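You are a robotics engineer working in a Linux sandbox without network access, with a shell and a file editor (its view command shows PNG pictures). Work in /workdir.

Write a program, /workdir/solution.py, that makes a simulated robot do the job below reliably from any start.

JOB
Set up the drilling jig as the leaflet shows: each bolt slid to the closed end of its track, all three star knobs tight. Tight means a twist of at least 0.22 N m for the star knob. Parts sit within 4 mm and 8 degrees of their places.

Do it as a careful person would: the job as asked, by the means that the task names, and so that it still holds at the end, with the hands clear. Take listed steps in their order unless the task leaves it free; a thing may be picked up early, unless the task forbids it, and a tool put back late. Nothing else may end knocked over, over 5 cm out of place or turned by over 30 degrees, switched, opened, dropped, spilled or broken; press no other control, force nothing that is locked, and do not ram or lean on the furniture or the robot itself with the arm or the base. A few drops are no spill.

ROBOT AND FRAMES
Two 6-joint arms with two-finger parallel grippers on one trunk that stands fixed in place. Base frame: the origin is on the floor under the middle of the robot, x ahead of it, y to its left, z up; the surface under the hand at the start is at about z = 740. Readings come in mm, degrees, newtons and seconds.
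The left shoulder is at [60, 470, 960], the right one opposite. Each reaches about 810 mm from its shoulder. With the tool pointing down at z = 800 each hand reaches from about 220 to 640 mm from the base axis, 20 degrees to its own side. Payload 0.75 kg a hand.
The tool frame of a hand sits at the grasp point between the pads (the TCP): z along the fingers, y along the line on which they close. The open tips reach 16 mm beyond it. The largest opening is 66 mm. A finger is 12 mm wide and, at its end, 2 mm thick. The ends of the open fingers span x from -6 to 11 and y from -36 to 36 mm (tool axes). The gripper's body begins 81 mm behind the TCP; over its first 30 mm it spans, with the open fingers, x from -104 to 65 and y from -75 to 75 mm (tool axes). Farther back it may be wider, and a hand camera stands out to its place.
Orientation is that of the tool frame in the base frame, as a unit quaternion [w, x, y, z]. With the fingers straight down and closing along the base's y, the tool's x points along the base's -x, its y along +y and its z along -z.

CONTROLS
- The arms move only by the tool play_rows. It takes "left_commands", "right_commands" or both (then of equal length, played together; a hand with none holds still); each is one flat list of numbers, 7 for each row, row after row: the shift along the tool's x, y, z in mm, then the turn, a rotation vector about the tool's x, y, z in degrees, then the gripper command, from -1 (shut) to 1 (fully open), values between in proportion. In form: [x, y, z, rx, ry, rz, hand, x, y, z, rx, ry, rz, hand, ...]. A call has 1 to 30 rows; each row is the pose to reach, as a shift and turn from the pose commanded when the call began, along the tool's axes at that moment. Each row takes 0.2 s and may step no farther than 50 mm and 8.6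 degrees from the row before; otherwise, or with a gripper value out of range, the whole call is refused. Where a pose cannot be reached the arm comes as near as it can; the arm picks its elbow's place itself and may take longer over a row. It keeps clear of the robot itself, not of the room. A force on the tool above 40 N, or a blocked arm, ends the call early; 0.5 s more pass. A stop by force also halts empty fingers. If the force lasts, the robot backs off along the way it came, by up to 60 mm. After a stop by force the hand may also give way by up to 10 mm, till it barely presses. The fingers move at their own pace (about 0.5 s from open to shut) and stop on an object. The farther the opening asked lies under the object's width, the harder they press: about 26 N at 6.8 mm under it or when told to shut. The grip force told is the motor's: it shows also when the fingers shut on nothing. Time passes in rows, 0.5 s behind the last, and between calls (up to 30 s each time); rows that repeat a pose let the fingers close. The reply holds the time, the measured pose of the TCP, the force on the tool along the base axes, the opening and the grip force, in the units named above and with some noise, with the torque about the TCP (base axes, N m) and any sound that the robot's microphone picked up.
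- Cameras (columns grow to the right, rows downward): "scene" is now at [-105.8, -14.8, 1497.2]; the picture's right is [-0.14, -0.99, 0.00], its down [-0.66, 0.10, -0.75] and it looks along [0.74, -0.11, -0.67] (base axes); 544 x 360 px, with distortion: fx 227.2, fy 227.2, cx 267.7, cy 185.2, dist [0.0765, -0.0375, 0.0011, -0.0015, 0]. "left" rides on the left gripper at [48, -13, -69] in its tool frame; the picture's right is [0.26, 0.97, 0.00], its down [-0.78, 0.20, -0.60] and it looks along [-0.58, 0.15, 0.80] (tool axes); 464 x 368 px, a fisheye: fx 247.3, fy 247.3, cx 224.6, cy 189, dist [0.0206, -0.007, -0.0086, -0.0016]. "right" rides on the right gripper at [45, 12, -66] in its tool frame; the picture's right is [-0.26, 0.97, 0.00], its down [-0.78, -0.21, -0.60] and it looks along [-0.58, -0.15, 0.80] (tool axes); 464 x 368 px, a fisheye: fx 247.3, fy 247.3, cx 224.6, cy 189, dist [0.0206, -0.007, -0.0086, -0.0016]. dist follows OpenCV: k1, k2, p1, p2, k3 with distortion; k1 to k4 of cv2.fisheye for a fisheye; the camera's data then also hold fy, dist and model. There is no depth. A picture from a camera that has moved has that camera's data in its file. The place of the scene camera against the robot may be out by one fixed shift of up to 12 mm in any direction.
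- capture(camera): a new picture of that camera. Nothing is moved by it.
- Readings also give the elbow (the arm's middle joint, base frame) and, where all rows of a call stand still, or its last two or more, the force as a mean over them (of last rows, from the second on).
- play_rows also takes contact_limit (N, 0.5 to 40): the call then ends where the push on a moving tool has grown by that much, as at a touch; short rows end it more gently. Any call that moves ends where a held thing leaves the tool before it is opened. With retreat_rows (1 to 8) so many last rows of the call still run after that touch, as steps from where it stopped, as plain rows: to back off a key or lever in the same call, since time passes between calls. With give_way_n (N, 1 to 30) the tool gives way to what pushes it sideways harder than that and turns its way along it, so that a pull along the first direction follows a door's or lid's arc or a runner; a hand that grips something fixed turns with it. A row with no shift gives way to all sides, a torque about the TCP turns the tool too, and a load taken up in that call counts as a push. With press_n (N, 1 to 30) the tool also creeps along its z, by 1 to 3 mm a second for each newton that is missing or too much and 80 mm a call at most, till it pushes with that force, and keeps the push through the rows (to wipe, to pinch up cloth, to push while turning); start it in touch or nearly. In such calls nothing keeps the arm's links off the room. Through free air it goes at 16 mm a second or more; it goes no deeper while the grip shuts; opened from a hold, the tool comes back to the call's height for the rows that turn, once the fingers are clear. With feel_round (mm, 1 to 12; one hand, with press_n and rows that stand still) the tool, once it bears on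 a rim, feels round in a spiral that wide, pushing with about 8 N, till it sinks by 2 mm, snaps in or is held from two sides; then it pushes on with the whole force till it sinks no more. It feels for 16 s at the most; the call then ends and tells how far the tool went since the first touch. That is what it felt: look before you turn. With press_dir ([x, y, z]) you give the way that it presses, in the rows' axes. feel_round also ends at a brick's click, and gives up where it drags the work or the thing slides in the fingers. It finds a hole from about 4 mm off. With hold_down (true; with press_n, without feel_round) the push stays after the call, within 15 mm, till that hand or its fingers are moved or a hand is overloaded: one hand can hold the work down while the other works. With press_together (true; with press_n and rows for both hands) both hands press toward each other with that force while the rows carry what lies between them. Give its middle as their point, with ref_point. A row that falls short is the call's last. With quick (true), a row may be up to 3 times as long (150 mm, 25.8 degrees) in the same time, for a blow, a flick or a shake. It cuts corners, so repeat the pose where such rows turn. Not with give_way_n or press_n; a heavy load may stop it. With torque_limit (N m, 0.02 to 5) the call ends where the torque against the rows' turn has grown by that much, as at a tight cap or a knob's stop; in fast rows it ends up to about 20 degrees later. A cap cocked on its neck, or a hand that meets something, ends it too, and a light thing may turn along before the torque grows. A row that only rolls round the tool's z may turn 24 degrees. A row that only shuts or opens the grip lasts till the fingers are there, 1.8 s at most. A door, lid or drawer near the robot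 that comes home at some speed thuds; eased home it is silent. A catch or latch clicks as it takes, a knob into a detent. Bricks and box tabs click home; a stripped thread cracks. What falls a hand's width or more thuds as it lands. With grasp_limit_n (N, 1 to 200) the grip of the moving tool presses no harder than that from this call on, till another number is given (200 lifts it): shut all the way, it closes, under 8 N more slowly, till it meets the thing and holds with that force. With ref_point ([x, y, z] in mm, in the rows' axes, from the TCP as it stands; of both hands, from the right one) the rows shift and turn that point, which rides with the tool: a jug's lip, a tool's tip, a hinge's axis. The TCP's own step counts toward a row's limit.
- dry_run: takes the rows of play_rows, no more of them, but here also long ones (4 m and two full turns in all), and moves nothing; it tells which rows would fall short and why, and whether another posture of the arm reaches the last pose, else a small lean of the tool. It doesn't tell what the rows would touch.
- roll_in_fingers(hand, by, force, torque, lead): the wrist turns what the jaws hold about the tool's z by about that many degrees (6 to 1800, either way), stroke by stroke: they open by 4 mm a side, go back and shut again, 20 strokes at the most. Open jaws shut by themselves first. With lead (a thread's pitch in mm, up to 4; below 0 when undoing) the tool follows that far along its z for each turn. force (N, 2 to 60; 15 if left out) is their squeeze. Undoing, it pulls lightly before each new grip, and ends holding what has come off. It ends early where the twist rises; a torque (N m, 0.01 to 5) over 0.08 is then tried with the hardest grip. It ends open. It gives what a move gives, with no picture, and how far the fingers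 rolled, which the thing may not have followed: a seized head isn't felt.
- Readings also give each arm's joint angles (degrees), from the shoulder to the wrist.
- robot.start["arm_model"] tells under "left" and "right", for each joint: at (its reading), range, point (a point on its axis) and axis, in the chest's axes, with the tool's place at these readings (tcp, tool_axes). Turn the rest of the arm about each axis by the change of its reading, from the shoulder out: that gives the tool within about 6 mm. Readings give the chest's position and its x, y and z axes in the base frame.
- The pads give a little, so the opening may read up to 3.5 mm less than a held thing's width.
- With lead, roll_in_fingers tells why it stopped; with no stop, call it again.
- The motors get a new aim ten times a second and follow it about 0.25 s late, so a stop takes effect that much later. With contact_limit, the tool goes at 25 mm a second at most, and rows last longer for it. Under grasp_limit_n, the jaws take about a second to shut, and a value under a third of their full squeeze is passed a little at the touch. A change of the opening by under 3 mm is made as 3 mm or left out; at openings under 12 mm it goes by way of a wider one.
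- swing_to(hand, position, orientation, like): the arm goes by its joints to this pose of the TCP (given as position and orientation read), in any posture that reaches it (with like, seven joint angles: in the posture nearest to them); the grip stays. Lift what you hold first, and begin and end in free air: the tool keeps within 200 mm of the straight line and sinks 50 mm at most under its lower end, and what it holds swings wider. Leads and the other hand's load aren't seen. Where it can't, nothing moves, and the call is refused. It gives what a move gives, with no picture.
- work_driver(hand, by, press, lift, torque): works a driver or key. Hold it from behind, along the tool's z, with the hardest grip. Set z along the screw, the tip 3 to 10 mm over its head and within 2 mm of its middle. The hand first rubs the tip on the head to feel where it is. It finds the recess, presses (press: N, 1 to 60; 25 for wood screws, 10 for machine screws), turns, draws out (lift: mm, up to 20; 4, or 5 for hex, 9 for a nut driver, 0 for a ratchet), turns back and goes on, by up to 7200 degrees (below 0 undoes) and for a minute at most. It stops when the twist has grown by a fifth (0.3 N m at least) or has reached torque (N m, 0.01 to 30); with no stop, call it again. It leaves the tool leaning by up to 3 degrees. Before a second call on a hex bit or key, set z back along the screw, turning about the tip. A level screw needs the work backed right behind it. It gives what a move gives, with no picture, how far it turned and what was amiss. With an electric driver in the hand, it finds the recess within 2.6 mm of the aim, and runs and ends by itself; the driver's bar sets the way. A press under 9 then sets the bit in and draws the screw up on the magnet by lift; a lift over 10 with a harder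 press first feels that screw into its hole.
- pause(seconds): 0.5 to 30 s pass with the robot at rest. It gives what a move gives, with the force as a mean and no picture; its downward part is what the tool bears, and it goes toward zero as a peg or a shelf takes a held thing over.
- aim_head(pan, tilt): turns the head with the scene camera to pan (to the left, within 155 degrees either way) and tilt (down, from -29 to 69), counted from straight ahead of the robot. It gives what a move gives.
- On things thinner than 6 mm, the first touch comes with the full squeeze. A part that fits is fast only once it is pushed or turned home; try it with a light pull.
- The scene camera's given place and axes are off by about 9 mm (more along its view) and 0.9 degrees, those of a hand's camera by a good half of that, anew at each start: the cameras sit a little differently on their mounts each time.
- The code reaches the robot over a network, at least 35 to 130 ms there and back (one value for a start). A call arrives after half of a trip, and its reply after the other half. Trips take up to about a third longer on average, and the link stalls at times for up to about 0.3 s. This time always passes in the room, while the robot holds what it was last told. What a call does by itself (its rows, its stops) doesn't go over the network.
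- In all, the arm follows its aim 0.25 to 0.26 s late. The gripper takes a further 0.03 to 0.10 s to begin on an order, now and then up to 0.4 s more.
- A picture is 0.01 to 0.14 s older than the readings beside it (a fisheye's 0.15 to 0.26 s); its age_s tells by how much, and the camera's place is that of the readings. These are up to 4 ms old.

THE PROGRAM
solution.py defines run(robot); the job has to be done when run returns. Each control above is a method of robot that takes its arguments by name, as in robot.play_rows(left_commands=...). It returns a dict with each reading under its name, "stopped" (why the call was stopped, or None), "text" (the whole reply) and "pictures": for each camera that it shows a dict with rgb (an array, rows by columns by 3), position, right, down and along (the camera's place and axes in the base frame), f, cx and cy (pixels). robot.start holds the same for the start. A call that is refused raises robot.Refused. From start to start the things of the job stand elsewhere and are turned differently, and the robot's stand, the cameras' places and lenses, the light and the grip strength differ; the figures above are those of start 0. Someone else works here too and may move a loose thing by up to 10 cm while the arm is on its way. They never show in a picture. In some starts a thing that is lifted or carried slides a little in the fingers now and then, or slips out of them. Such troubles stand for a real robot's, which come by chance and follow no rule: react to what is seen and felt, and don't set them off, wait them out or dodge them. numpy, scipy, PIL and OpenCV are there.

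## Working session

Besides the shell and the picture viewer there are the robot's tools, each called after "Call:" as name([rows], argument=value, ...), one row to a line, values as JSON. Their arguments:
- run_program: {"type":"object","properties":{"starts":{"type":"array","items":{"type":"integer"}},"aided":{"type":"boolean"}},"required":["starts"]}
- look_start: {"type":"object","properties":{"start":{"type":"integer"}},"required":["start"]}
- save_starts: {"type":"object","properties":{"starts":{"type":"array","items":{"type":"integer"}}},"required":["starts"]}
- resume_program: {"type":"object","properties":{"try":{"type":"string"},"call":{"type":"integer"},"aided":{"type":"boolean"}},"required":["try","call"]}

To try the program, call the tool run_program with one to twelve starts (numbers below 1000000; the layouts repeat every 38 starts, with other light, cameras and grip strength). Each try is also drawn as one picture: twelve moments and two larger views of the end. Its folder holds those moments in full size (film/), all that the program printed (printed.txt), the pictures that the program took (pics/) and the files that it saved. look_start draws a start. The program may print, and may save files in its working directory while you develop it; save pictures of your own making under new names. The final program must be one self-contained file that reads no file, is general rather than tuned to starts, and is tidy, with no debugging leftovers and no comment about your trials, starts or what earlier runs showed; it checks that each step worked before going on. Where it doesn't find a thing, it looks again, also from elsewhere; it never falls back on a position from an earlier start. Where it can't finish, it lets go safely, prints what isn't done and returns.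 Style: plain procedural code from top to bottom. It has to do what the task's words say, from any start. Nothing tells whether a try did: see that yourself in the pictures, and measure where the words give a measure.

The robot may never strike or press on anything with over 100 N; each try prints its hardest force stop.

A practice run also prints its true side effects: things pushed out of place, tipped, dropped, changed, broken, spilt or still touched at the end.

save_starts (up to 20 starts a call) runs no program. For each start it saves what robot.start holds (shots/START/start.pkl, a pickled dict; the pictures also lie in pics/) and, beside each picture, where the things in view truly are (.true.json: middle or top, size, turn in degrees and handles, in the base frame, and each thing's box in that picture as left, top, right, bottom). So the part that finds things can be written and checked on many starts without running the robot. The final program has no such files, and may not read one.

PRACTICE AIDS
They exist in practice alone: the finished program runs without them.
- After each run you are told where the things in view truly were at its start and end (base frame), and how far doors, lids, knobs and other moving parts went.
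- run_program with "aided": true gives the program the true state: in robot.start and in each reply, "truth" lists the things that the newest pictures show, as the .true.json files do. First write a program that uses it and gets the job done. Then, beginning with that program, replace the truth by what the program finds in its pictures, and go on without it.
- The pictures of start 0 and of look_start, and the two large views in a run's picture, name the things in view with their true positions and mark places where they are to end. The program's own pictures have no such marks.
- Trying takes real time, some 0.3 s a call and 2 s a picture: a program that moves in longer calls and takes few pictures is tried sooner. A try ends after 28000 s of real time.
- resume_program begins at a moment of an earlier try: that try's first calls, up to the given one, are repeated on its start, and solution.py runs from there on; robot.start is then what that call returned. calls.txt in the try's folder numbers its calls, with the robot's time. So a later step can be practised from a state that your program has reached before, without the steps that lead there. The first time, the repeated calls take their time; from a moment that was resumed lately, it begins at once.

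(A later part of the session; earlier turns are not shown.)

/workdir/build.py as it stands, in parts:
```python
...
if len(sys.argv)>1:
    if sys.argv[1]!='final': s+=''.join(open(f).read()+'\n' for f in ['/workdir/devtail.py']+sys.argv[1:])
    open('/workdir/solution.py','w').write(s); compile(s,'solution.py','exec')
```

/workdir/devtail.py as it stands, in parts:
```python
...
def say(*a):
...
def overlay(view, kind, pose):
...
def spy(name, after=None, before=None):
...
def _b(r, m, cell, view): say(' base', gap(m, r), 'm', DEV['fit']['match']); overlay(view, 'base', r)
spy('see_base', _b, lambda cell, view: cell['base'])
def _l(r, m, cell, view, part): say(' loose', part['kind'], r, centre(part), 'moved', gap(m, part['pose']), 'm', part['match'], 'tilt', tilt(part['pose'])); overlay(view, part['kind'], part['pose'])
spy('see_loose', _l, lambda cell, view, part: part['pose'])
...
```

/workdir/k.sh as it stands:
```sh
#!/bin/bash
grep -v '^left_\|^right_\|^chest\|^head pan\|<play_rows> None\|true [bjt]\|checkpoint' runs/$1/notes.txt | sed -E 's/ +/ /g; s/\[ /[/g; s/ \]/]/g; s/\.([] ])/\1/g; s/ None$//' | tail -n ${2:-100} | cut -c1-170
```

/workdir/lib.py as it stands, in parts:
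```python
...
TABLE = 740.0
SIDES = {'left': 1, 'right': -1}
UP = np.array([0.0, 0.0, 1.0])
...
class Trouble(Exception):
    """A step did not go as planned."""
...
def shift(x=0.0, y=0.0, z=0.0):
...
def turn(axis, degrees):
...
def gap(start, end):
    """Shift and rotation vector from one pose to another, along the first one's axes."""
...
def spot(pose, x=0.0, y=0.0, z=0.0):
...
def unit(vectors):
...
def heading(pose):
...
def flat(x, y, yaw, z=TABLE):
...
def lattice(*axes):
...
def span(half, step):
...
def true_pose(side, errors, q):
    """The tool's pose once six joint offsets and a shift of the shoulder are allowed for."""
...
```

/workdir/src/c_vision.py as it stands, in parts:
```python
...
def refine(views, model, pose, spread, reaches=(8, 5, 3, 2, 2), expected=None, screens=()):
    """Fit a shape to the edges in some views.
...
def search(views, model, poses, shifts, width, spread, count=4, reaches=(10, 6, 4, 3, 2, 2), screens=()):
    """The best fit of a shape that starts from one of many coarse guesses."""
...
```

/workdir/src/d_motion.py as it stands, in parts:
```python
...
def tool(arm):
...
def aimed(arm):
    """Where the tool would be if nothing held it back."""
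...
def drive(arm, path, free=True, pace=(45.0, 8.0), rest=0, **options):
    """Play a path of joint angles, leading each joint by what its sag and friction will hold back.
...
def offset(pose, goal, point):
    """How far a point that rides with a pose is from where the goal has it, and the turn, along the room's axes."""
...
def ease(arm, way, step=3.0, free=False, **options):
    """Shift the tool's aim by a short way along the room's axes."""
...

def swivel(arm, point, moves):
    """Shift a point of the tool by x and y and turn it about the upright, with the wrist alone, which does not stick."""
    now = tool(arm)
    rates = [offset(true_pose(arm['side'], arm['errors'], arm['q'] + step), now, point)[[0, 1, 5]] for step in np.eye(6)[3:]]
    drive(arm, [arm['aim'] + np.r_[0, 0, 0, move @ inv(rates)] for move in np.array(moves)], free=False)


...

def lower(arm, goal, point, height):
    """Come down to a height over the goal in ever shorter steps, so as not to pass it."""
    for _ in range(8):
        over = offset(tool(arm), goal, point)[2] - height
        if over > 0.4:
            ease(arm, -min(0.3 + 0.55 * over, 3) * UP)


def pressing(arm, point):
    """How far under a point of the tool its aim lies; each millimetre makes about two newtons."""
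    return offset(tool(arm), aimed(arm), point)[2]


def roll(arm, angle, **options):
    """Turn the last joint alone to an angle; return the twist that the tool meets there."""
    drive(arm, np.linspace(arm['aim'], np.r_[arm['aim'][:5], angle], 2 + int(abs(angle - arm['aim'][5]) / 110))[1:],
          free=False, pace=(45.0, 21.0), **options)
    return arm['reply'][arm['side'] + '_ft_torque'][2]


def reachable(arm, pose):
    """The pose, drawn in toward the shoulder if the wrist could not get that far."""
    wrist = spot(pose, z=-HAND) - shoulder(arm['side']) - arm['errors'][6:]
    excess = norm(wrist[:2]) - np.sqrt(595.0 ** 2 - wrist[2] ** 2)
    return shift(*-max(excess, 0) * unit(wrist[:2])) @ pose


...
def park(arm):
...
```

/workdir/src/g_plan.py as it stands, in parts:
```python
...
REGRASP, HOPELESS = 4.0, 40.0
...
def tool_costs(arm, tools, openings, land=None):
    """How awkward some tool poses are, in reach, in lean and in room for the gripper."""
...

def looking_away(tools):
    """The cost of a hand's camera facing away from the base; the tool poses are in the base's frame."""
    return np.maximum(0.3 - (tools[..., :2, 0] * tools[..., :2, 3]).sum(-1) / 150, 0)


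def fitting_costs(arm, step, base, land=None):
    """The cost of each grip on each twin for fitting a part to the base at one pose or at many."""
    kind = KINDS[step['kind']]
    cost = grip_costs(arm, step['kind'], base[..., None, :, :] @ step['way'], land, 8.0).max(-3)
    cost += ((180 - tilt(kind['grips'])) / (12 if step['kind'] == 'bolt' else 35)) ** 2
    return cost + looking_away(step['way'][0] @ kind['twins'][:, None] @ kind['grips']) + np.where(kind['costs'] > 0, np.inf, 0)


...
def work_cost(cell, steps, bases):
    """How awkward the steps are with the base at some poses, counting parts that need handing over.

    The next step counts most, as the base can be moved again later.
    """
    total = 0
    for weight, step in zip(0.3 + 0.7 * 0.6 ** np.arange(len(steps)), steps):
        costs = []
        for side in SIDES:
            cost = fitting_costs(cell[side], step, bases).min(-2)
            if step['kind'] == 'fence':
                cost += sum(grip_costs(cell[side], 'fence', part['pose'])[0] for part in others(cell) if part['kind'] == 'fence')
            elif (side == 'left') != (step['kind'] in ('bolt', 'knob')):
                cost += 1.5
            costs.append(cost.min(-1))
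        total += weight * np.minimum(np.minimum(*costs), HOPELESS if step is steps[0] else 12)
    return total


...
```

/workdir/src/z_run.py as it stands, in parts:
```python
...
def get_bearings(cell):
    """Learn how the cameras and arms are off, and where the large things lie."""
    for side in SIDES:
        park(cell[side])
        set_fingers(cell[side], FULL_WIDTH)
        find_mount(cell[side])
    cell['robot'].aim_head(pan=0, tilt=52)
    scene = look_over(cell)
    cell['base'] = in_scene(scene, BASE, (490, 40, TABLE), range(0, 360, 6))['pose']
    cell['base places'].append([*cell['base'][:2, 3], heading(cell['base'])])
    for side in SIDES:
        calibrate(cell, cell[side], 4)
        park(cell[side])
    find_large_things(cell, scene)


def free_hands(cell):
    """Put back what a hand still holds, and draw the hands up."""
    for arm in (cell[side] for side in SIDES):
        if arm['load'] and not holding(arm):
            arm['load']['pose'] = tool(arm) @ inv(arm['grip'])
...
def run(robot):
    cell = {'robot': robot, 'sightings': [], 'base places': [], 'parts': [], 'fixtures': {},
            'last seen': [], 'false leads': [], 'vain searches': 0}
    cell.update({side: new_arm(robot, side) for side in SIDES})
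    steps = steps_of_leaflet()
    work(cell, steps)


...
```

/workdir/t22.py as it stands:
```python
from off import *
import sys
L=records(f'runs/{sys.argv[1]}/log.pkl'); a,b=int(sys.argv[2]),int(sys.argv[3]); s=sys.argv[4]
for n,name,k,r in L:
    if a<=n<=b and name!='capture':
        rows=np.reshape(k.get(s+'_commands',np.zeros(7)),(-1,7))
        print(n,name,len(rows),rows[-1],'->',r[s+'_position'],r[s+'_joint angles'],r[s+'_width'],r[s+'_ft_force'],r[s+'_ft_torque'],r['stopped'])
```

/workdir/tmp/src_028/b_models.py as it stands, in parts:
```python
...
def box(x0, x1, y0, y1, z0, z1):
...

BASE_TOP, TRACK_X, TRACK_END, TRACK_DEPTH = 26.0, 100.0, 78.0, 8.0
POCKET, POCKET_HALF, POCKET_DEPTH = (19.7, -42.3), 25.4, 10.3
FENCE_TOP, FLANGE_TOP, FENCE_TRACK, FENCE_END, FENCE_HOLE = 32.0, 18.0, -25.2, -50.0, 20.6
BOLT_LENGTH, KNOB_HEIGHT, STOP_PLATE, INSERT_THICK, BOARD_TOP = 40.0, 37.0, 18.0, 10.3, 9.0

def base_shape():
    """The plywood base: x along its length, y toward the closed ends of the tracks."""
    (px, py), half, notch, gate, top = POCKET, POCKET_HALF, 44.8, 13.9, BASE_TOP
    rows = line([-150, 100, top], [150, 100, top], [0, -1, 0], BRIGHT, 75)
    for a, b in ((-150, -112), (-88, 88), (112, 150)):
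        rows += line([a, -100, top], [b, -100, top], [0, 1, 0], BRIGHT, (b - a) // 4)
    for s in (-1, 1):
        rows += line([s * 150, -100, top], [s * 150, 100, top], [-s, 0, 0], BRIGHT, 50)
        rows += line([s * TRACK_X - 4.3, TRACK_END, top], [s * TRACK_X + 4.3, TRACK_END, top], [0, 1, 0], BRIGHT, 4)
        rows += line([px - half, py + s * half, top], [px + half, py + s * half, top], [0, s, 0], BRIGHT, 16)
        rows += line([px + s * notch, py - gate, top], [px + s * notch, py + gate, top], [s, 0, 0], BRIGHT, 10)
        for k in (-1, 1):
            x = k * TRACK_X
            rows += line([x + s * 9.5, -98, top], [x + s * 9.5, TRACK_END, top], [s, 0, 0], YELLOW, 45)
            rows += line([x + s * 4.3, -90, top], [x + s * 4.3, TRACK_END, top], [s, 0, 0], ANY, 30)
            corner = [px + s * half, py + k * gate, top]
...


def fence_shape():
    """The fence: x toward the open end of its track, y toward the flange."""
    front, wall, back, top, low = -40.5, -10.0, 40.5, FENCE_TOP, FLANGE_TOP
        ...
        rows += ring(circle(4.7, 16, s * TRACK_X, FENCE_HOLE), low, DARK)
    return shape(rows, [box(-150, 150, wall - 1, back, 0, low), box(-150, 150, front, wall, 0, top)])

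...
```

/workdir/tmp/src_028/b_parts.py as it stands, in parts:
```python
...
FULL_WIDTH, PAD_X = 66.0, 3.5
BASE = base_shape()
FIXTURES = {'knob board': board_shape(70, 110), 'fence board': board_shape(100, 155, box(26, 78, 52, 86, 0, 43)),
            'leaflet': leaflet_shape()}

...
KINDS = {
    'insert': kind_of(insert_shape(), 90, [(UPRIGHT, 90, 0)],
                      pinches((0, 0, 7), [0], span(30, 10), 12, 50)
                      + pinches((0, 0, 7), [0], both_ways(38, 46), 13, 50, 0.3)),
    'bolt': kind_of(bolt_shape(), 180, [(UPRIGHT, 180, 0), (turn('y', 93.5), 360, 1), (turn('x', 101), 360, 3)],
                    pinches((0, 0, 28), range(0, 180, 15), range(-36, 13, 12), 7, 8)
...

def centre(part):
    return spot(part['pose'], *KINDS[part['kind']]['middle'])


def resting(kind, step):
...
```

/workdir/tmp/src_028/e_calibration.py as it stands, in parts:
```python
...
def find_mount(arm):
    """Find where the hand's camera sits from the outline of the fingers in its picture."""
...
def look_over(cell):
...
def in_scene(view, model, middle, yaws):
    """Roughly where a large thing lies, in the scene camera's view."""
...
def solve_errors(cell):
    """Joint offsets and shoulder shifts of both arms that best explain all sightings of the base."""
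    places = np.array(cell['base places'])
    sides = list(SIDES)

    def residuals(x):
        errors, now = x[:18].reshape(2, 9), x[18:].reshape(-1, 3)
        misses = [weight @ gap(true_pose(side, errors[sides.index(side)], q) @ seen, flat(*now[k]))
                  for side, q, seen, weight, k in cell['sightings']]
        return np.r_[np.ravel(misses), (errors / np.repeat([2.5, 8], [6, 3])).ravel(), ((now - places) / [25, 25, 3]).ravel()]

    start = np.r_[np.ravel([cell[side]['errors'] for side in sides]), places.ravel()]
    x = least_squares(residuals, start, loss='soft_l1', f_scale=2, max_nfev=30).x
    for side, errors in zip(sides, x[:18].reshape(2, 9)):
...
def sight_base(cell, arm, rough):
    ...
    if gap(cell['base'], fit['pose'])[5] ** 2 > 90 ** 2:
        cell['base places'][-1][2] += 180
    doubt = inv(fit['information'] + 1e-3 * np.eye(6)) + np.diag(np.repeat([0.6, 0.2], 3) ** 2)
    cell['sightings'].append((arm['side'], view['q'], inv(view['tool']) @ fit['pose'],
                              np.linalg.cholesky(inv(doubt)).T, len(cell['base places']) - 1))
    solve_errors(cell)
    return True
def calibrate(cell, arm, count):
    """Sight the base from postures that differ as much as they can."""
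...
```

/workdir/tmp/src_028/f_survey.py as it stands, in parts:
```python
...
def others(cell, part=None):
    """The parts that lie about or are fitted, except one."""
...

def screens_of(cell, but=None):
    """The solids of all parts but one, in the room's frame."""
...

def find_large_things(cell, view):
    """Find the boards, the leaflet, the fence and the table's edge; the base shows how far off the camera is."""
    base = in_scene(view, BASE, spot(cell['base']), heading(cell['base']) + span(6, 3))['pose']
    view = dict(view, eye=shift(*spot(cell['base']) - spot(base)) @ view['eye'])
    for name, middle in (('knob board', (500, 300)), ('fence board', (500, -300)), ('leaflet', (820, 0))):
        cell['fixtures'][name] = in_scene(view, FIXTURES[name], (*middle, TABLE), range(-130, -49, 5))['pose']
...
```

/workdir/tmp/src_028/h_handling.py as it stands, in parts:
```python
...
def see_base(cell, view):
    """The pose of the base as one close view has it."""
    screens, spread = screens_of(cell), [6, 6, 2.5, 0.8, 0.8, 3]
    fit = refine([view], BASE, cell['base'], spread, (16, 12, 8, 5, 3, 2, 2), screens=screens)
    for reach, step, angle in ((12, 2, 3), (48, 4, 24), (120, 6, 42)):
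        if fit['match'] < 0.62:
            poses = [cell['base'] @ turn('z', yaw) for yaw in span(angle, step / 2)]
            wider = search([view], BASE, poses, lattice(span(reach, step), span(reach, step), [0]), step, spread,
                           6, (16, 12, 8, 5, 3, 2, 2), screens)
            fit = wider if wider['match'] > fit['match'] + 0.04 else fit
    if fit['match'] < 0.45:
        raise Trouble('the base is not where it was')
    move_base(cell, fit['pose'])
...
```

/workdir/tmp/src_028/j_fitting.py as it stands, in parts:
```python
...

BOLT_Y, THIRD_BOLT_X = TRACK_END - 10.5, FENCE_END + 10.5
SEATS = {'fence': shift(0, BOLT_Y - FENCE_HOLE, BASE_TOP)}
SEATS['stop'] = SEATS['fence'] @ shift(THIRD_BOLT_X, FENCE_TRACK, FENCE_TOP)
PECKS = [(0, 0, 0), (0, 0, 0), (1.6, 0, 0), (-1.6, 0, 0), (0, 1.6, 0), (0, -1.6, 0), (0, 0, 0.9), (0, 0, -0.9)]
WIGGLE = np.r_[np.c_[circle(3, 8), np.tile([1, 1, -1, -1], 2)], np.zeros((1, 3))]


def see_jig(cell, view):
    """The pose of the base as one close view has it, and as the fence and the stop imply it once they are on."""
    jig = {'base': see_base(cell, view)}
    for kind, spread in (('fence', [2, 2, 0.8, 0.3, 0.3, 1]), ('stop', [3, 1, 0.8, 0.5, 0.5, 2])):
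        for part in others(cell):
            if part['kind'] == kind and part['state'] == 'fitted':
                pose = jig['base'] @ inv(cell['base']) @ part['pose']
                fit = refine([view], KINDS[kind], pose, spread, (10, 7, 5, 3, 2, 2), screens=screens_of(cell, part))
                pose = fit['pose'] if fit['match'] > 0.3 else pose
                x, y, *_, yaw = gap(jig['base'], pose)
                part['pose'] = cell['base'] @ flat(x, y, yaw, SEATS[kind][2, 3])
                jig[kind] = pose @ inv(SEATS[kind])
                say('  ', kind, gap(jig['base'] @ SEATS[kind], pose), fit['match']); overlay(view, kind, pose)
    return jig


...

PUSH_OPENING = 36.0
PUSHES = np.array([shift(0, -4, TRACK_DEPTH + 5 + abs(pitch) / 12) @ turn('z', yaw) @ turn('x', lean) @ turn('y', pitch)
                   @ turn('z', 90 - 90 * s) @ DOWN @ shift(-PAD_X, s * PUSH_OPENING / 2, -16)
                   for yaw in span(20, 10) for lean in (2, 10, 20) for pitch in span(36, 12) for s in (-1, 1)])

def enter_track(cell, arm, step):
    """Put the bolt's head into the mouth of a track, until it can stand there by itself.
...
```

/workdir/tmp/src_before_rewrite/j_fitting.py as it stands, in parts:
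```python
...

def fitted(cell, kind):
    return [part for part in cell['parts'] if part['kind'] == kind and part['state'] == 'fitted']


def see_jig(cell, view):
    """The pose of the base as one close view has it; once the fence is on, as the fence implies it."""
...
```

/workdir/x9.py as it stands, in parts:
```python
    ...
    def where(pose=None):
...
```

```bash
cd /workdir; python t31.py -v | awk -F'|' '{split($2,a," "); if (a[2]>0.18 || (a[1]<0.3 && a[1]>=0)) print $1,$2}'; cat t23.py
```

```text
8_start1:174 [0.]   0.24 0.04 
8_start1:204 [-162.]   0.53 0.25 
8_start5:223 [  -1. -161.]   0.55 0.28 
8_start5:239 [  0. -41.]   0.01 0.31 
8_start5:252 [  1. -39.]   0.04 0.30 
8_start5:343 [2.]   0.66 0.23 
8_start5:439 [ -1. -36.]   0.56 0.23 
8_start6:328 [-164.]   0.53 0.30 
8_start8:177 [-170.]   0.13 0.15 
8_start8:392 [-22.   1.]   0.41 0.20 
8_start9:169 [-165.]   0.59 0.36 
8_start9:185 [2.]   0.40 0.19 
8_start9:228 [-164.]   0.55 0.21 
9_start8:213 []   -1.00 0.65 
old true [0.01, 0.14, 0.3, 0.38, 0.5] false [0.12, 0.19, 0.29, 0.31, 0.65] 
s3.5 true [0.03, 0.23, 0.3, 0.39, 0.47] false [0.13, 0.2, 0.35, 0.41, 0.58] 
s3.9 true [0.05, 0.21, 0.29, 0.34, 0.42] false [0.14, 0.21, 0.31, 0.34, 0.61] 
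s3.7x2 true [0.04, 0.28, 0.32, 0.38, 0.45] false [0.18, 0.24, 0.34, 0.46, 0.54] 
from off import *
import sys
ims=[]
for a in sys.argv[1:]:
    run,n=a.split(':'); n=int(n)
    V={v['n']:v for v in views(run)}; F=records(f'runs/{run}/fits.pkl')
    v=ready(V[n]); im=cv2.resize(v['rgb'],None,fx=1.7,fy=1.7,interpolation=cv2.INTER_CUBIC)
    f=[(k,T) for a,k,T in F if a==n]
    for k,T in f:
        if k not in('base','fence'): continue
        scr=[p@inv(T2) for k2,T2 in f if k2!=k and k2!='base' for p in KINDS[k2]['solids']]
        at=showing(v,BASE if k=='base' else KINDS[k],T,scr)[0]
        uv=pixels(v,apply(T,at)); fr=sample(v['free'],uv[None])[0]>0.9
        for p in uv[fr]: cv2.circle(im,tuple(np.round((p+.5)*1.7-.5).astype(int)),1,(255,0,0) if k=='base' else (0,0,255),-1)
    ims.append(im)
save('tmp/a.png',tile(ims,2))
```

```bash
cd /workdir; python t22.py 029_start11 130 160 right | cut -c1-260; ./k.sh 029_start11 14
```

```text
130 play_rows 5 [  1.9   6.7 -40.7  -1.6  -1.4  -0.4  -1. ] -> [362.9, -20.5, 819.8] [53.2, 49.6, 0.0, 58.2, 8.0, 75.6, 57.6] 6.2 [2.8, 1.2, -4.9] [0.07, 0.03, 0.02] None
131 play_rows 20 [-205.3  -34.1  -10.   -20.9   -3.2  112.    -1. ] -> [560.0, -69.0, 814.9] [38.3, 64.8, 0.0, 29.8, 1.4, 72.3, 157.5] 6.2 [-14.4, -10.7, 1.7] [0.07, -0.05, 0.1] None
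133 play_rows 2 [  1.8  -4.9 -10.1  -1.2   1.1  -0.3  -1. ] -> [556.7, -72.1, 810.2] [38.6, 63.1, 0.0, 34.0, 0.4, 69.9, 158.4] 6.2 [16.9, 12.4, -3.0] [-0.06, 0.1, 0.12] None
134 play_rows 3 [-9.2 -3.6 23.   0.6 -1.4 -0.3 -1. ] -> [557.0, -71.8, 803.0] [38.6, 63.1, 0.0, 35.5, 0.3, 68.1, 158.6] 6.2 [1.8, 2.6, 2.0] [-0.12, 0.02, -0.07] None
135 play_rows 1 [ 0.6 -0.  -0.   0.   0.2 -0.1 -1. ] -> [556.9, -71.8, 802.7] [38.6, 63.1, 0.0, 35.6, 0.3, 68.0, 158.5] 6.2 [-1.3, -0.5, 2.0] [-0.01, -0.03, -0.06] None
137 play_rows 1 [-3.  -1.2 -0.   0.4 -0.9 -0.3 -1. ] -> [553.7, -74.3, 800.3] [38.7, 63.2, 0.0, 35.6, 0.2, 69.1, 158.3] 6.2 [-10.9, -9.8, 1.0] [0.08, -0.04, -0.08] None
138 play_rows 1 [ 2.   1.1 -0.  -0.3  0.6 -0.2 -1. ] -> [556.7, -71.5, 800.9] [38.7, 63.4, 0.0, 35.3, 0.2, 68.2, 158.3] 6.2 [4.6, 3.3, 0.3] [-0.04, 0.1, -0.06] None
139 play_rows 1 [-2.5 -0.5 -0.   0.2 -0.7 -0.1 -1. ] -> [553.2, -74.5, 797.2] [38.7, 63.5, 0.0, 35.7, 0.2, 68.9, 158.3] 6.2 [-0.8, -1.5, 0.8] [0.01, 0.08, -0.07] None
140 play_rows 1 [ 0.2  0.1  0.6 -0.   0.1 -0.  -1. ] -> [553.5, -74.4, 797.2] [38.7, 63.4, 0.0, 35.8, 0.1, 68.8, 158.3] 6.2 [-4.9, -3.6, 1.6] [0.04, 0.04, -0.08] None
141 play_rows 1 [-0.1 -0.1  0.6  0.   0.  -0.  -1. ] -> [553.4, -74.4, 797.2] [38.7, 63.4, 0.0, 35.8, 0.1, 68.8, 158.3] 6.2 [-4.7, -5.0, 0.8] [0.07, 0.05, -0.07] None
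142 play_rows 1 [-0.1 -0.1  0.6  0.   0.  -0.  -1. ] -> [553.6, -74.2, 797.1] [38.7, 63.5, 0.0, 35.8, 0.1, 68.8, 158.3] 6.2 [-2.7, -1.9, 1.4] [-0.03, 0.1, -0.03] None
143 play_rows 1 [-0.1 -0.   0.5  0.   0.  -0.  -1. ] -> [553.6, -74.1, 797.1] [38.7, 63.5, 0.0, 35.8, 0.1, 68.7, 158.3] 6.2 [-5.3, -4.9, 1.5] [-0.02, 0.14, -0.1] None
144 play_rows 1 [-0.1 -0.   0.5  0.   0.  -0.  -1. ] -> [553.6, -74.1, 797.0] [38.7, 63.5, 0.0, 35.8, 0.1, 68.7, 158.3] 6.2 [-6.0, -5.3, 1.8] [-0.04, 0.12, -0.06] None
145 play_rows 1 [ 1.7  0.9 -0.  -0.3  0.5 -0.1 -1. ] -> [555.5, -72.6, 797.9] [38.7, 64.0, 0.0, 34.6, 0.0, 69.0, 158.3] 6.2 [-5.3, -4.1, 2.0] [-0.01, 0.17, -0.09] None
146 play_rows 3 [-6.4 -2.4 -0.1  0.7 -1.8  0.3 -1. ] -> [552.4, -75.0, 792.6] [38.7, 64.1, 0.0, 35.4, 0.0, 69.2, 158.3] 6.2 [5.6, 3.0, -0.3] [0.19, -0.17, -0.14] None
147 play_rows 1 [ 0.2  0.1  0.9 -0.   0.1 -0.  -1. ] -> [552.1, -75.2, 792.7] [38.7, 64.1, 0.0, 35.3, 0.0, 69.3, 158.3] 6.2 [4.3, 1.3, 0.0] [0.15, -0.14, -0.07] None
148 play_rows 1 [-0.2 -0.1  0.9  0.   0.  -0.  -1. ] -> [552.0, -75.3, 792.7] [38.7, 64.1, 0.0, 35.3, 0.0, 69.4, 158.3] 6.2 [12.2, 9.5, 0.2] [-0.07, 0.05, -0.09] None
149 play_rows 1 [-0.2 -0.1  0.9  0.   0.  -0.  -1. ] -> [552.0, -75.2, 792.6] [38.7, 64.1, 0.0, 35.3, 0.0, 69.3, 158.3] 6.2 [12.2, 10.6, 1.7] [-0.05, 0.08, -0.07] None
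150 play_rows 1 [-0.2 -0.1  0.9  0.   0.  -0.  -1. ] -> [551.9, -75.2, 792.6] [38.7, 63.8, 0.0, 35.8, 0.0, 68.9, 158.2] 6.2 [13.1, 10.9, 3.1] [-0.05, 0.08, -0.12] None
151 play_rows 1 [-0.2 -0.1  0.9  0.   0.  -0.  -1. ] -> [551.9, -75.2, 792.5] [38.7, 63.8, 0.0, 35.9, 0.0, 68.8, 158.2] 6.2 [12.7, 9.1, 3.2] [-0.05, 0.09, -0.1] None
152 play_rows 1 [-0.2 -0.1  0.9  0.   0.  -0.  -1. ] -> [552.0, -75.1, 792.5] [38.7, 63.8, 0.0, 36.0, 0.0, 68.8, 158.2] 6.2 [11.4, 9.1, 2.7] [-0.06, 0.1, -0.08] None
153 play_rows 1 [-0.2 -0.1  0.9  0.   0.  -0.  -1. ] -> [552.0, -75.0, 792.5] [38.7, 63.8, 0.0, 36.0, 0.1, 68.7, 158.2] 6.2 [9.6, 7.4, 4.3] [-0.08, 0.1, -0.1] None
154 play_rows 1 [-0.2 -0.1  0.9  0.   0.  -0.  -1. ] -> [552.1, -75.0, 792.5] [38.7, 63.8, 0.0, 36.0, 0.1, 68.7, 158.2] 6.2 [7.5, 6.0, 3.8] [-0.05, 0.12, -0.07] None
155 play_rows 1 [-0.2 -0.1  0.9  0.   0.  -0.  -1. ] -> [552.1, -74.9, 792.5] [38.7, 63.8, 0.0, 36.0, 0.1, 68.6, 158.2] 6.2 [6.9, 5.5, 3.6] [-0.08, 0.11, -0.1] None
156 play_rows 7 [ -3.9  -1.7 -19.5  -0.5   1.7  -0.5  -1. ] -> [541.9, -83.0, 793.6] [38.8, 58.9, 0.0, 45.5, 0.0, 64.0, 158.2] 6.2 [14.8, 11.1, -3.4] [-0.01, 0.08, -0.11] None
158 play_rows 7 [17.7  7.7 19.5  0.2 -1.2  0.8 -1. ] -> [567.2, -64.2, 824.4] [38.8, 67.9, 0.0, 22.1, -0.4, 75.7, 158.2] 6.2 [6.8, 5.5, -0.4] [-0.01, 0.1, 0.0] stopped in row 7 (right hand): the force on the tool passed its limit at 40 N (the readings are from
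 File "solution.py", line 2058, in trial_enter
 ease(arm, -(8+where(aimed(arm))[1]) * along, step=4)
 ~~~~^^^^^^^^^^^^^^^^^^^^^^^^^^^^^^^^^^^^^^^^^^^^^^^^
 File "solution.py", line 706, in ease
 glide(arm, shift(*way) @ aimed(arm), step, free=free, **options)
 ~~~~~^^^^^^^^^^^^^^^^^^^^^^^^^^^^^^^^^^^^^^^^^^^^^^^^^^^^^^^^^^^
 File "solution.py", line 685, in glide
 drive(arm, joints_for(arm, np.array(path)), **options)
 ~~~~~^^^^^^^^^^^^^^^^^^^^^^^^^^^^^^^^^^^^^^^^^^^^^^^^^
 File "solution.py", line 670, in drive
 raise Trouble(f"the {side} arm was stopped ({reply['stopped']})")
<run_path>.Trouble: the right arm was stopped (stopped in row 7 (right hand): the force on the tool passed its limit at 40 N (the readings are from after the stop); the c

[158 298s] cpu 31.84
```

```bash
cd /workdir; python - <<'E'
def sub(path, old, new, count=1):
    s=open(path).read()
    assert old in s, (path, old)
    open(path,'w').write(s.replace(old,new) if count==0 else s.replace(old,new,count))

# ---- calibration: one place of the base, begun anew if it was moved
sub('src/e_calibration.py','''    places = np.array(cell['base places'])
    sides = list(SIDES)

    def residuals(x):
        errors, now = x[:18].reshape(2, 9), x[18:].reshape(-1, 3)
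        misses = [weight @ gap(true_pose(side, errors[sides.index(side)], q) @ seen, flat(*now[k]))
                  for side, q, seen, weight, k in cell['sightings']]
        return np.r_[np.ravel(misses), (errors / np.repeat([2.5, 8], [6, 3])).ravel(), ((now - places) / [25, 25, 3]).ravel()]

    start = np.r_[np.ravel([cell[side]['errors'] for side in sides]), places.ravel()]
''','''    sides = list(SIDES)

    def residuals(x):
        errors, place = x[:18].reshape(2, 9), x[18:]
        misses = [weight @ gap(true_pose(side, errors[sides.index(side)], q) @ seen, flat(*place))
                  for side, q, seen, weight in cell['sightings']]
        return np.r_[np.ravel(misses), (errors / np.repeat([2.5, 8], [6, 3])).ravel(), (place - cell['rough base']) / [25, 25, 3]]

    start = np.r_[np.ravel([cell[side]['errors'] for side in sides]), cell['rough base']]
''')
sub('src/e_calibration.py',"cell['base places'][-1][2] += 180","cell['rough base'][2] += 180")
sub('src/e_calibration.py','''    cell['sightings'].append((arm['side'], view['q'], inv(view['tool']) @ fit['pose'],
                              np.linalg.cholesky(inv(doubt)).T, len(cell['base places']) - 1))
''','''    cell['sightings'].append((arm['side'], view['q'], inv(view['tool']) @ fit['pose'], np.linalg.cholesky(inv(doubt)).T))
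''')
sub('src/f_survey.py','''def find_large_things(cell, view):
    """Find the boards, the leaflet, the fence and the table's edge; the base shows how far off the camera is."""
    base = in_scene(view, BASE, spot(cell['base']), heading(cell['base']) + span(6, 3))['pose']
    view = dict(view, eye=shift(*spot(cell['base']) - spot(base)) @ view['eye'])
''','''def find_large_things(cell, view):
    """Find the boards, the leaflet, the fence and the table's edge in the scene camera's view."""
''')
sub('src/z_run.py','''        find_mount(cell[side])
    cell['robot'].aim_head(pan=0, tilt=52)
    scene = look_over(cell)
    cell['base'] = in_scene(scene, BASE, (490, 40, TABLE), range(0, 360, 6))['pose']
    cell['base places'].append([*cell['base'][:2, 3], heading(cell['base'])])
    for side in SIDES:
        calibrate(cell, cell[side], 4)
        park(cell[side])
    find_large_things(cell, scene)
''','''        find_mount(cell[side])
        cell[side]['errors'] = np.zeros(9)
    cell['robot'].aim_head(pan=0, tilt=52)
    before = in_scene(look_over(cell), BASE, (490, 40, TABLE), range(0, 360, 6))['pose']
    cell.update({'base': before, 'rough base': np.r_[before[:2, 3], heading(before)], 'sightings': []})
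    for side in SIDES:
        calibrate(cell, cell[side], 4)
        park(cell[side])
    scene = look_over(cell)
    after = in_scene(scene, BASE, spot(before), heading(before) + span(6, 3))['pose']
    say('scene twice', gap(before, after))
    if norm(gap(before, after)[[0, 1, 5]]) > 8:
        raise Trouble('the base has been moved')
    find_large_things(cell, dict(scene, eye=shift(*spot(cell['base']) - spot(after)) @ scene['eye']))
''')
sub('src/z_run.py',"""    cell = {'robot': robot, 'sightings': [], 'base places': [], 'parts': [], 'fixtures': {},
            'last seen': [], 'false leads': [], 'vain searches': 0}
""","""    cell = {'robot': robot, 'parts': [], 'fixtures': {}, 'last seen': [], 'false leads': [], 'vain searches': 0}
""")

# ---- the base with the fence on it as one shape
sub('src/b_models.py','''def fence_shape():
''','''def fence_shape(frame=np.eye(4)):
''')
sub('src/b_models.py',"box(-150, 150, front, wall, 0, top)])","box(-150, 150, front, wall, 0, top)], frame=frame)")
sub('src/b_models.py','''BASE_TOP, TRACK_X''','''def joined(first, second):
    return {key: np.r_[value, second[key]] if isinstance(value, np.ndarray) else value + second[key] for key, value in first.items()}


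BASE_TOP, TRACK_X''')
sub('src/b_models.py','''

def base_shape():''','''BOLT_Y, THIRD_BOLT_X = TRACK_END - 10.5, FENCE_END + 10.5
SEATS = {'fence': shift(0, BOLT_Y - FENCE_HOLE, BASE_TOP)}
SEATS['stop'] = SEATS['fence'] @ shift(THIRD_BOLT_X, FENCE_TRACK, FENCE_TOP)


def base_shape():''')
sub('src/j_fitting.py','''BOLT_Y, THIRD_BOLT_X = TRACK_END - 10.5, FENCE_END + 10.5
SEATS = {'fence': shift(0, BOLT_Y - FENCE_HOLE, BASE_TOP)}
SEATS['stop'] = SEATS['fence'] @ shift(THIRD_BOLT_X, FENCE_TRACK, FENCE_TOP)
''','')
sub('src/b_parts.py',"BASE = base_shape()\n","BASE = base_shape()\nFENCED_BASE = joined(BASE, fence_shape(SEATS['fence']))\n")
sub('src/f_survey.py','''def screens_of(cell, but=None):''','''def fitted(cell, kind):
    return next((part for part in cell['parts'] if part['kind'] == kind and part['state'] == 'fitted'), None)


def screens_of(cell, but=None):''')
sub('src/h_handling.py','''    """The pose of the base as one close view has it."""
    screens, spread = screens_of(cell), [6, 6, 2.5, 0.8, 0.8, 3]
    fit = refine([view], BASE, cell['base'], spread, (16, 12, 8, 5, 3, 2, 2), screens=screens)
    for reach, step, angle in ((12, 2, 3), (48, 4, 24), (120, 6, 42)):
        if fit['match'] < 0.62:
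            poses = [cell['base'] @ turn('z', yaw) for yaw in span(angle, step / 2)]
            wider = search([view], BASE, poses, lattice(span(reach, step), span(reach, step), [0]), step, spread,
                           6, (16, 12, 8, 5, 3, 2, 2), screens)
            fit = wider if wider['match'] > fit['match'] + 0.04 else fit
    if fit['match'] < 0.45:
''','''    """The pose of the base, and of the fence with it once that is on, as one close view has it."""
    fence, spread, reaches = fitted(cell, 'fence'), [6, 6, 2.5, 0.8, 0.8, 3], (16, 12, 8, 5, 3, 2, 2)
    model, screens = FENCED_BASE if fence else BASE, screens_of(cell, fence)
    fits = [refine([view], model, cell['base'], spread, reaches, screens=screens)]
    fits += [refine([view], model, cell['base'] @ shift(y=y), spread, reaches[2:], screens=screens) for y in (-6, 0, 6)]
    fit = max(fits, key=lambda fit: fit['match'])
    for reach, step, angle in ((12, 2, 3), (48, 4, 24), (120, 6, 42)):
        if fit['match'] < 0.62:
            poses = [cell['base'] @ turn('z', yaw) for yaw in span(angle, step / 2)]
            wider = search([view], model, poses, lattice(span(reach, step), span(reach, step), [0]), step, spread, 6, reaches, screens)
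            fit = wider if wider['match'] > fit['match'] + 0.04 else fit
    say(' base', gap(cell['base'], fit['pose']), fit['match']); overlay(view, 'base', fit['pose'])
    if fit['match'] < 0.45:
''')
sub('devtail.py',"""spy('see_base', _b, lambda cell, view: cell['base'])\n""","")
sub('src/j_fitting.py','''    jig = {'base': see_base(cell, view)}
    for kind, spread in (('fence', [2, 2, 0.8, 0.3, 0.3, 1]), ('stop', [3, 1, 0.8, 0.5, 0.5, 2])):
        for part in others(cell):
            if part['kind'] == kind and part['state'] == 'fitted':
                pose = jig['base'] @ inv(cell['base']) @ part['pose']
                fit = refine([view], KINDS[kind], pose, spread, (10, 7, 5, 3, 2, 2), screens=screens_of(cell, part))
                pose = fit['pose'] if fit['match'] > 0.3 else pose
                x, y, *_, yaw = gap(jig['base'], pose)
                part['pose'] = cell['base'] @ flat(x, y, yaw, SEATS[kind][2, 3])
                jig[kind] = pose @ inv(SEATS[kind])
                say('  ', kind, gap(jig['base'] @ SEATS[kind], pose), fit['match']); overlay(view, kind, pose)
    return jig
''','''    jig = dict.fromkeys(('base', 'fence', 'stop'), see_base(cell, view))
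    fence, stop = fitted(cell, 'fence'), fitted(cell, 'stop')
    if fence:
        spread, reaches = [1.2, 1.5, 0.4, 0.2, 0.2, 0.7], (5, 3, 2, 2)
        jig['base'] = refine([view], BASE, jig['base'], spread, reaches, screens=screens_of(cell))['pose']
        fit = refine([view], KINDS['fence'], jig['fence'] @ SEATS['fence'], spread, reaches, screens=screens_of(cell, fence))
        jig['fence'] = jig['stop'] = fit['pose'] @ inv(SEATS['fence'])
        say('   fence', gap(jig['base'] @ SEATS['fence'], fit['pose']), fit['match']); overlay(view, 'fence', fit['pose'])
    if stop:
        fit = refine([view], KINDS['stop'], jig['fence'] @ SEATS['stop'], [3, 1, 0.8, 0.5, 0.5, 2], (10, 7, 5, 3, 2, 2),
                     screens=screens_of(cell, stop))
        if fit['match'] > 0.3:
            jig['stop'] = fit['pose'] @ inv(SEATS['stop'])
        say('   stop', gap(jig['fence'] @ SEATS['stop'], fit['pose']), fit['match']); overlay(view, 'stop', fit['pose'])
    return jig
''')

# ---- motion helpers
sub('src/d_motion.py','''def lower(arm, goal, point, height):
    """Come down to a height over the goal in ever shorter steps, so as not to pass it."""
    for _ in range(8):
        over = offset(tool(arm), goal, point)[2] - height
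        if over > 0.4:
            ease(arm, -min(0.3 + 0.55 * over, 3) * UP)


def pressing(arm, point):
    """How far under a point of the tool its aim lies; each millimetre makes about two newtons."""
    return offset(tool(arm), aimed(arm), point)[2]
''','''def pressing(arm, point):
    """How far under a point of the tool its aim lies; each millimetre makes about two newtons."""
    return offset(tool(arm), aimed(arm), point)[2]


def lower(arm, goal, point, height):
    """Come down to a height over the goal in ever shorter steps, or until the tool is held up.

    The large joints are then relieved of their lead, so that their friction holds them fast.
    """
    for _ in range(12):
        over = offset(tool(arm), goal, point)[2] - height
        if over < 0.3 or pressing(arm, point) > 3.5:
            break
        ease(arm, -min(0.25 + 0.5 * over, 2.5) * UP)
    arm.update(aim=np.r_[arm['q'][:3], arm['aim'][3:]], way=arm['way'] * [0, 0, 0, 1, 1, 1])
    drive(arm, [arm['aim']], free=False)
''')
sub('src/d_motion.py','''def swivel(arm, point, moves):
    """Shift a point of the tool by x and y and turn it about the upright, with the wrist alone, which does not stick."""
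    now = tool(arm)
    rates = [offset(true_pose(arm['side'], arm['errors'], arm['q'] + step), now, point)[[0, 1, 5]] for step in np.eye(6)[3:]]
    drive(arm, [arm['aim'] + np.r_[0, 0, 0, move @ inv(rates)] for move in np.array(moves)], free=False)
''','''def wrist_turns(arm, point, moves):
    """The turns of the joints that shift a point of the tool by x and y and turn it about the upright, with the wrist alone."""
    now = tool(arm)
    rates = [offset(true_pose(arm['side'], arm['errors'], arm['q'] + step), now, point)[[0, 1, 5]] for step in np.eye(6)[3:]]
    return np.array(moves) @ inv(rates) @ np.eye(6)[3:]


def swivel(arm, point, moves):
    """Make small moves with the wrist, which does not stick."""
    drive(arm, arm['aim'] + wrist_turns(arm, point, moves), free=False)
''')

# ---- planning
sub('src/g_plan.py','''def looking_away(tools):
    """The cost of a hand's camera facing away from the base; the tool poses are in the base's frame."""
    return np.maximum(0.3 - (tools[..., :2, 0] * tools[..., :2, 3]).sum(-1) / 150, 0)
''','''def poor_view(tools, side):
    """The cost of a hand's camera standing elsewhere than on one side of the tool; a longer vector counts more."""
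    return norm(side) - unit(tools[..., :2, 0]) @ side[:2]
''')
sub('src/g_plan.py','''    return cost + looking_away(step['way'][0] @ kind['twins'][:, None] @ kind['grips']) + np.where(kind['costs'] > 0, np.inf, 0)
''','''    cost += poor_view(step['seat'] @ kind['twins'][:, None] @ kind['grips'], step['camera'])
    return cost + np.where(kind['costs'] > 0, np.inf, 0)


def pushing_costs(arm, step, base, length, land=None):
    """The cost of each way to push a bolt the last length of its track, with the base at one pose or at many."""
    tools = np.array([step['seat'] @ shift(y=-y) for y in np.linspace(length, 0, 2 if land is None else 5)])[:, None] @ PUSHES
    cost = tool_costs(arm, base[..., None, None, :, :] @ tools, PUSH_OPENING, land).max(-2)
    return cost + poor_view(tools[-1], 0.5 * unit(spot(step['seat'])[:2] * np.abs(step['seat'][:2, 0]))) + 2 * PUSHES[:, 0, 1] ** 2
''')
sub('src/g_plan.py','''        total += weight * np.minimum(np.minimum(*costs), HOPELESS if step is steps[0] else 12)
''','''        cost = np.minimum(*costs)
        if step['kind'] == 'bolt':
            cost += np.minimum(*(pushing_costs(cell[side], step, bases, step['length']).min(-1) for side in SIDES))
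        total += weight * np.minimum(cost, HOPELESS if step is steps[0] else 12)
''')
s=open('src/j_fitting.py').read()
a=s.index("PUSH_OPENING = 36.0"); b=s.index("def enter_track")
block=s[a:b]; s=s[:a]+"@@BOLTS\n\n"+s[b:]
open('src/j_fitting.py','w').write(s)
sub('src/b_parts.py','''

def centre(part):''','\n'+block.rstrip()+'''


def centre(part):''')
E
cat > src/k_steps.py <<'E'
# ---------------------------------------------------------------- the leaflet's steps

def steps_of_leaflet():
    """The steps in their order.

    Each has a name, a kind of part, what bears that part, a routine that places it and one that finishes and checks it.
    In the base's frame it has the part's seat, the poses through which the hand takes the part, the direction
    toward the closed end of the track concerned, and the side of the hand from which its camera sees the jig best.
    A part from above meets a rim or a bolt's tip at some height over its seat.
    """
    def step(name, kind, on, routines, seat, way, toward, camera, **more):
        return dict(more, name=name, kind=kind, on=on, place=routines[0], finish=routines[1], seat=seat, way=np.array(way),
                    toward=np.r_[toward, 0.0], camera=np.array(camera), part=None, done=False)

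    def laid(name, kind, on, seat, toward, camera, rim, point=(0, 0, 0)):
        return step(name, kind, on, (lay_in, check_seat), seat, [shift(z=rim + 15) @ seat, seat], toward, camera, rim=rim, point=point)

    def bolt(name, on, seat, length, stand):
        way = [flat(*stand, heading(seat), BASE_TOP), seat @ shift(y=-length - 10), seat @ shift(y=-length)]
        return step(name, 'bolt', on, (enter_track, push_home), seat, way, seat[:2, 1], 3 * seat[:2, 1], length=length)

    def knob(name, on, track, seat, toward):
        return step(name, 'knob', on, (start_knob, tighten), seat, [shift(z=29) @ seat, seat], toward,
                    (0.6 * np.sign(seat[0, 3]), 0), rim=14, point=(0, 0, 0), track=track)

    sides = (('first', -TRACK_X), ('second', TRACK_X))
    return [laid('the insert', 'insert', 'base', shift(*POCKET, BASE_TOP - POCKET_DEPTH), (0, 0), (0, -0.3), 10),
            *[bolt(f'the {name} bolt', 'base', shift(x, BOLT_Y, BASE_TOP - TRACK_DEPTH), BOLT_Y + 111, (1.28 * x, -72)) for name, x in sides],
            laid('the fence', 'fence', 'base', SEATS['fence'], (0, 1), (0, 0), 32, (0, FENCE_HOLE, 0)),
            *[knob(f'the {name} knob', 'fence', 'base', shift(x, BOLT_Y, BASE_TOP + FLANGE_TOP), (0, 1)) for name, x in sides],
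            bolt('the third bolt', 'fence', SEATS['stop'] @ shift(z=-TRACK_DEPTH) @ turn('z', 90), 161 - THIRD_BOLT_X, (129, -35)),
            laid('the stop', 'stop', 'fence', SEATS['stop'], (-1, -1), (-0.4, 0), 32),
            knob('the third knob', 'stop', 'fence', SEATS['stop'] @ shift(z=STOP_PLATE), (-1, 0))]


E
grep -n "way'\]" src/*.py; grep -n "looking_away" src/*.py
```

```text
src/d_motion.py:46:    side, before, old_way = arm['side'], arm['q'], arm['way']
src/d_motion.py:49:        arm['way'] = np.where(np.abs(q - arm['aim']) > 0.01, np.sign(q - arm['aim']), arm['way'])
src/d_motion.py:51:        pose = forward(side, q + arm['sag'] + arm['way'] * arm['friction'])
src/d_motion.py:67:        turned_back = (arm['way'] * old_way < 0) & (norm((arm['q'] - before)[:3]) < 4)
src/d_motion.py:69:        arm['friction'] = np.clip(arm['friction'] + share * arm['way'], 0.5 * FRICTION, 1.7 * FRICTION)
src/d_motion.py:147:    arm.update(aim=np.r_[arm['q'][:3], arm['aim'][3:]], way=arm['way'] * [0, 0, 0, 1, 1, 1])
src/g_plan.py:52:    cost = grip_costs(arm, step['kind'], base[..., None, :, :] @ step['way'], land, 8.0).max(-3)
src/j_fitting.py:28:    ways = step['way'] @ KINDS[step['kind']]['twins'][:, None]
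src/j_fitting.py:92:    step['part']['pose'] = nearest_twin(step['kind'], cell['base'] @ step['way'][-1], step['part']['pose'])
src/j_fitting.py:116:    seat = see_jig(cell, view)[step['on']] @ step['way'][-1]
src/j_fitting.py:173:    jig, seat = see_jig(cell, view)[step['on']], step['way'][-1]
src/j_fitting.py:176:        places = np.unique(np.clip(guess + span(reach, 1), spot(inv(seat) @ step['way'][0])[1], 2))
src/j_fitting.py:188:    seat, bolt = step['way'][-1], step['part']
src/j_fitting.py:250:    seat = jig[step['on']] @ step['way'][-1]
src/j_fitting.py:254:    say(' knob', off, fit['match'], gap(jig[step['track']] @ step['way'][-1], fit['pose'])[:2])
src/j_fitting.py:258:    return jig[step['track']] @ step['way'][-1], off[2]
src/j_fitting.py:263:    knob, seat = step['part'], cell['base'] @ step['way'][-1]
src/j_fitting.py:33:    return ways[(cost + 2 * looking_away(ways[:, 0] @ arm['grip'])).argmin()]
src/j_fitting.py:193:    costs += looking_away(tools).max(0) + 2 * PUSHES[:, 0, 1] ** 2
```

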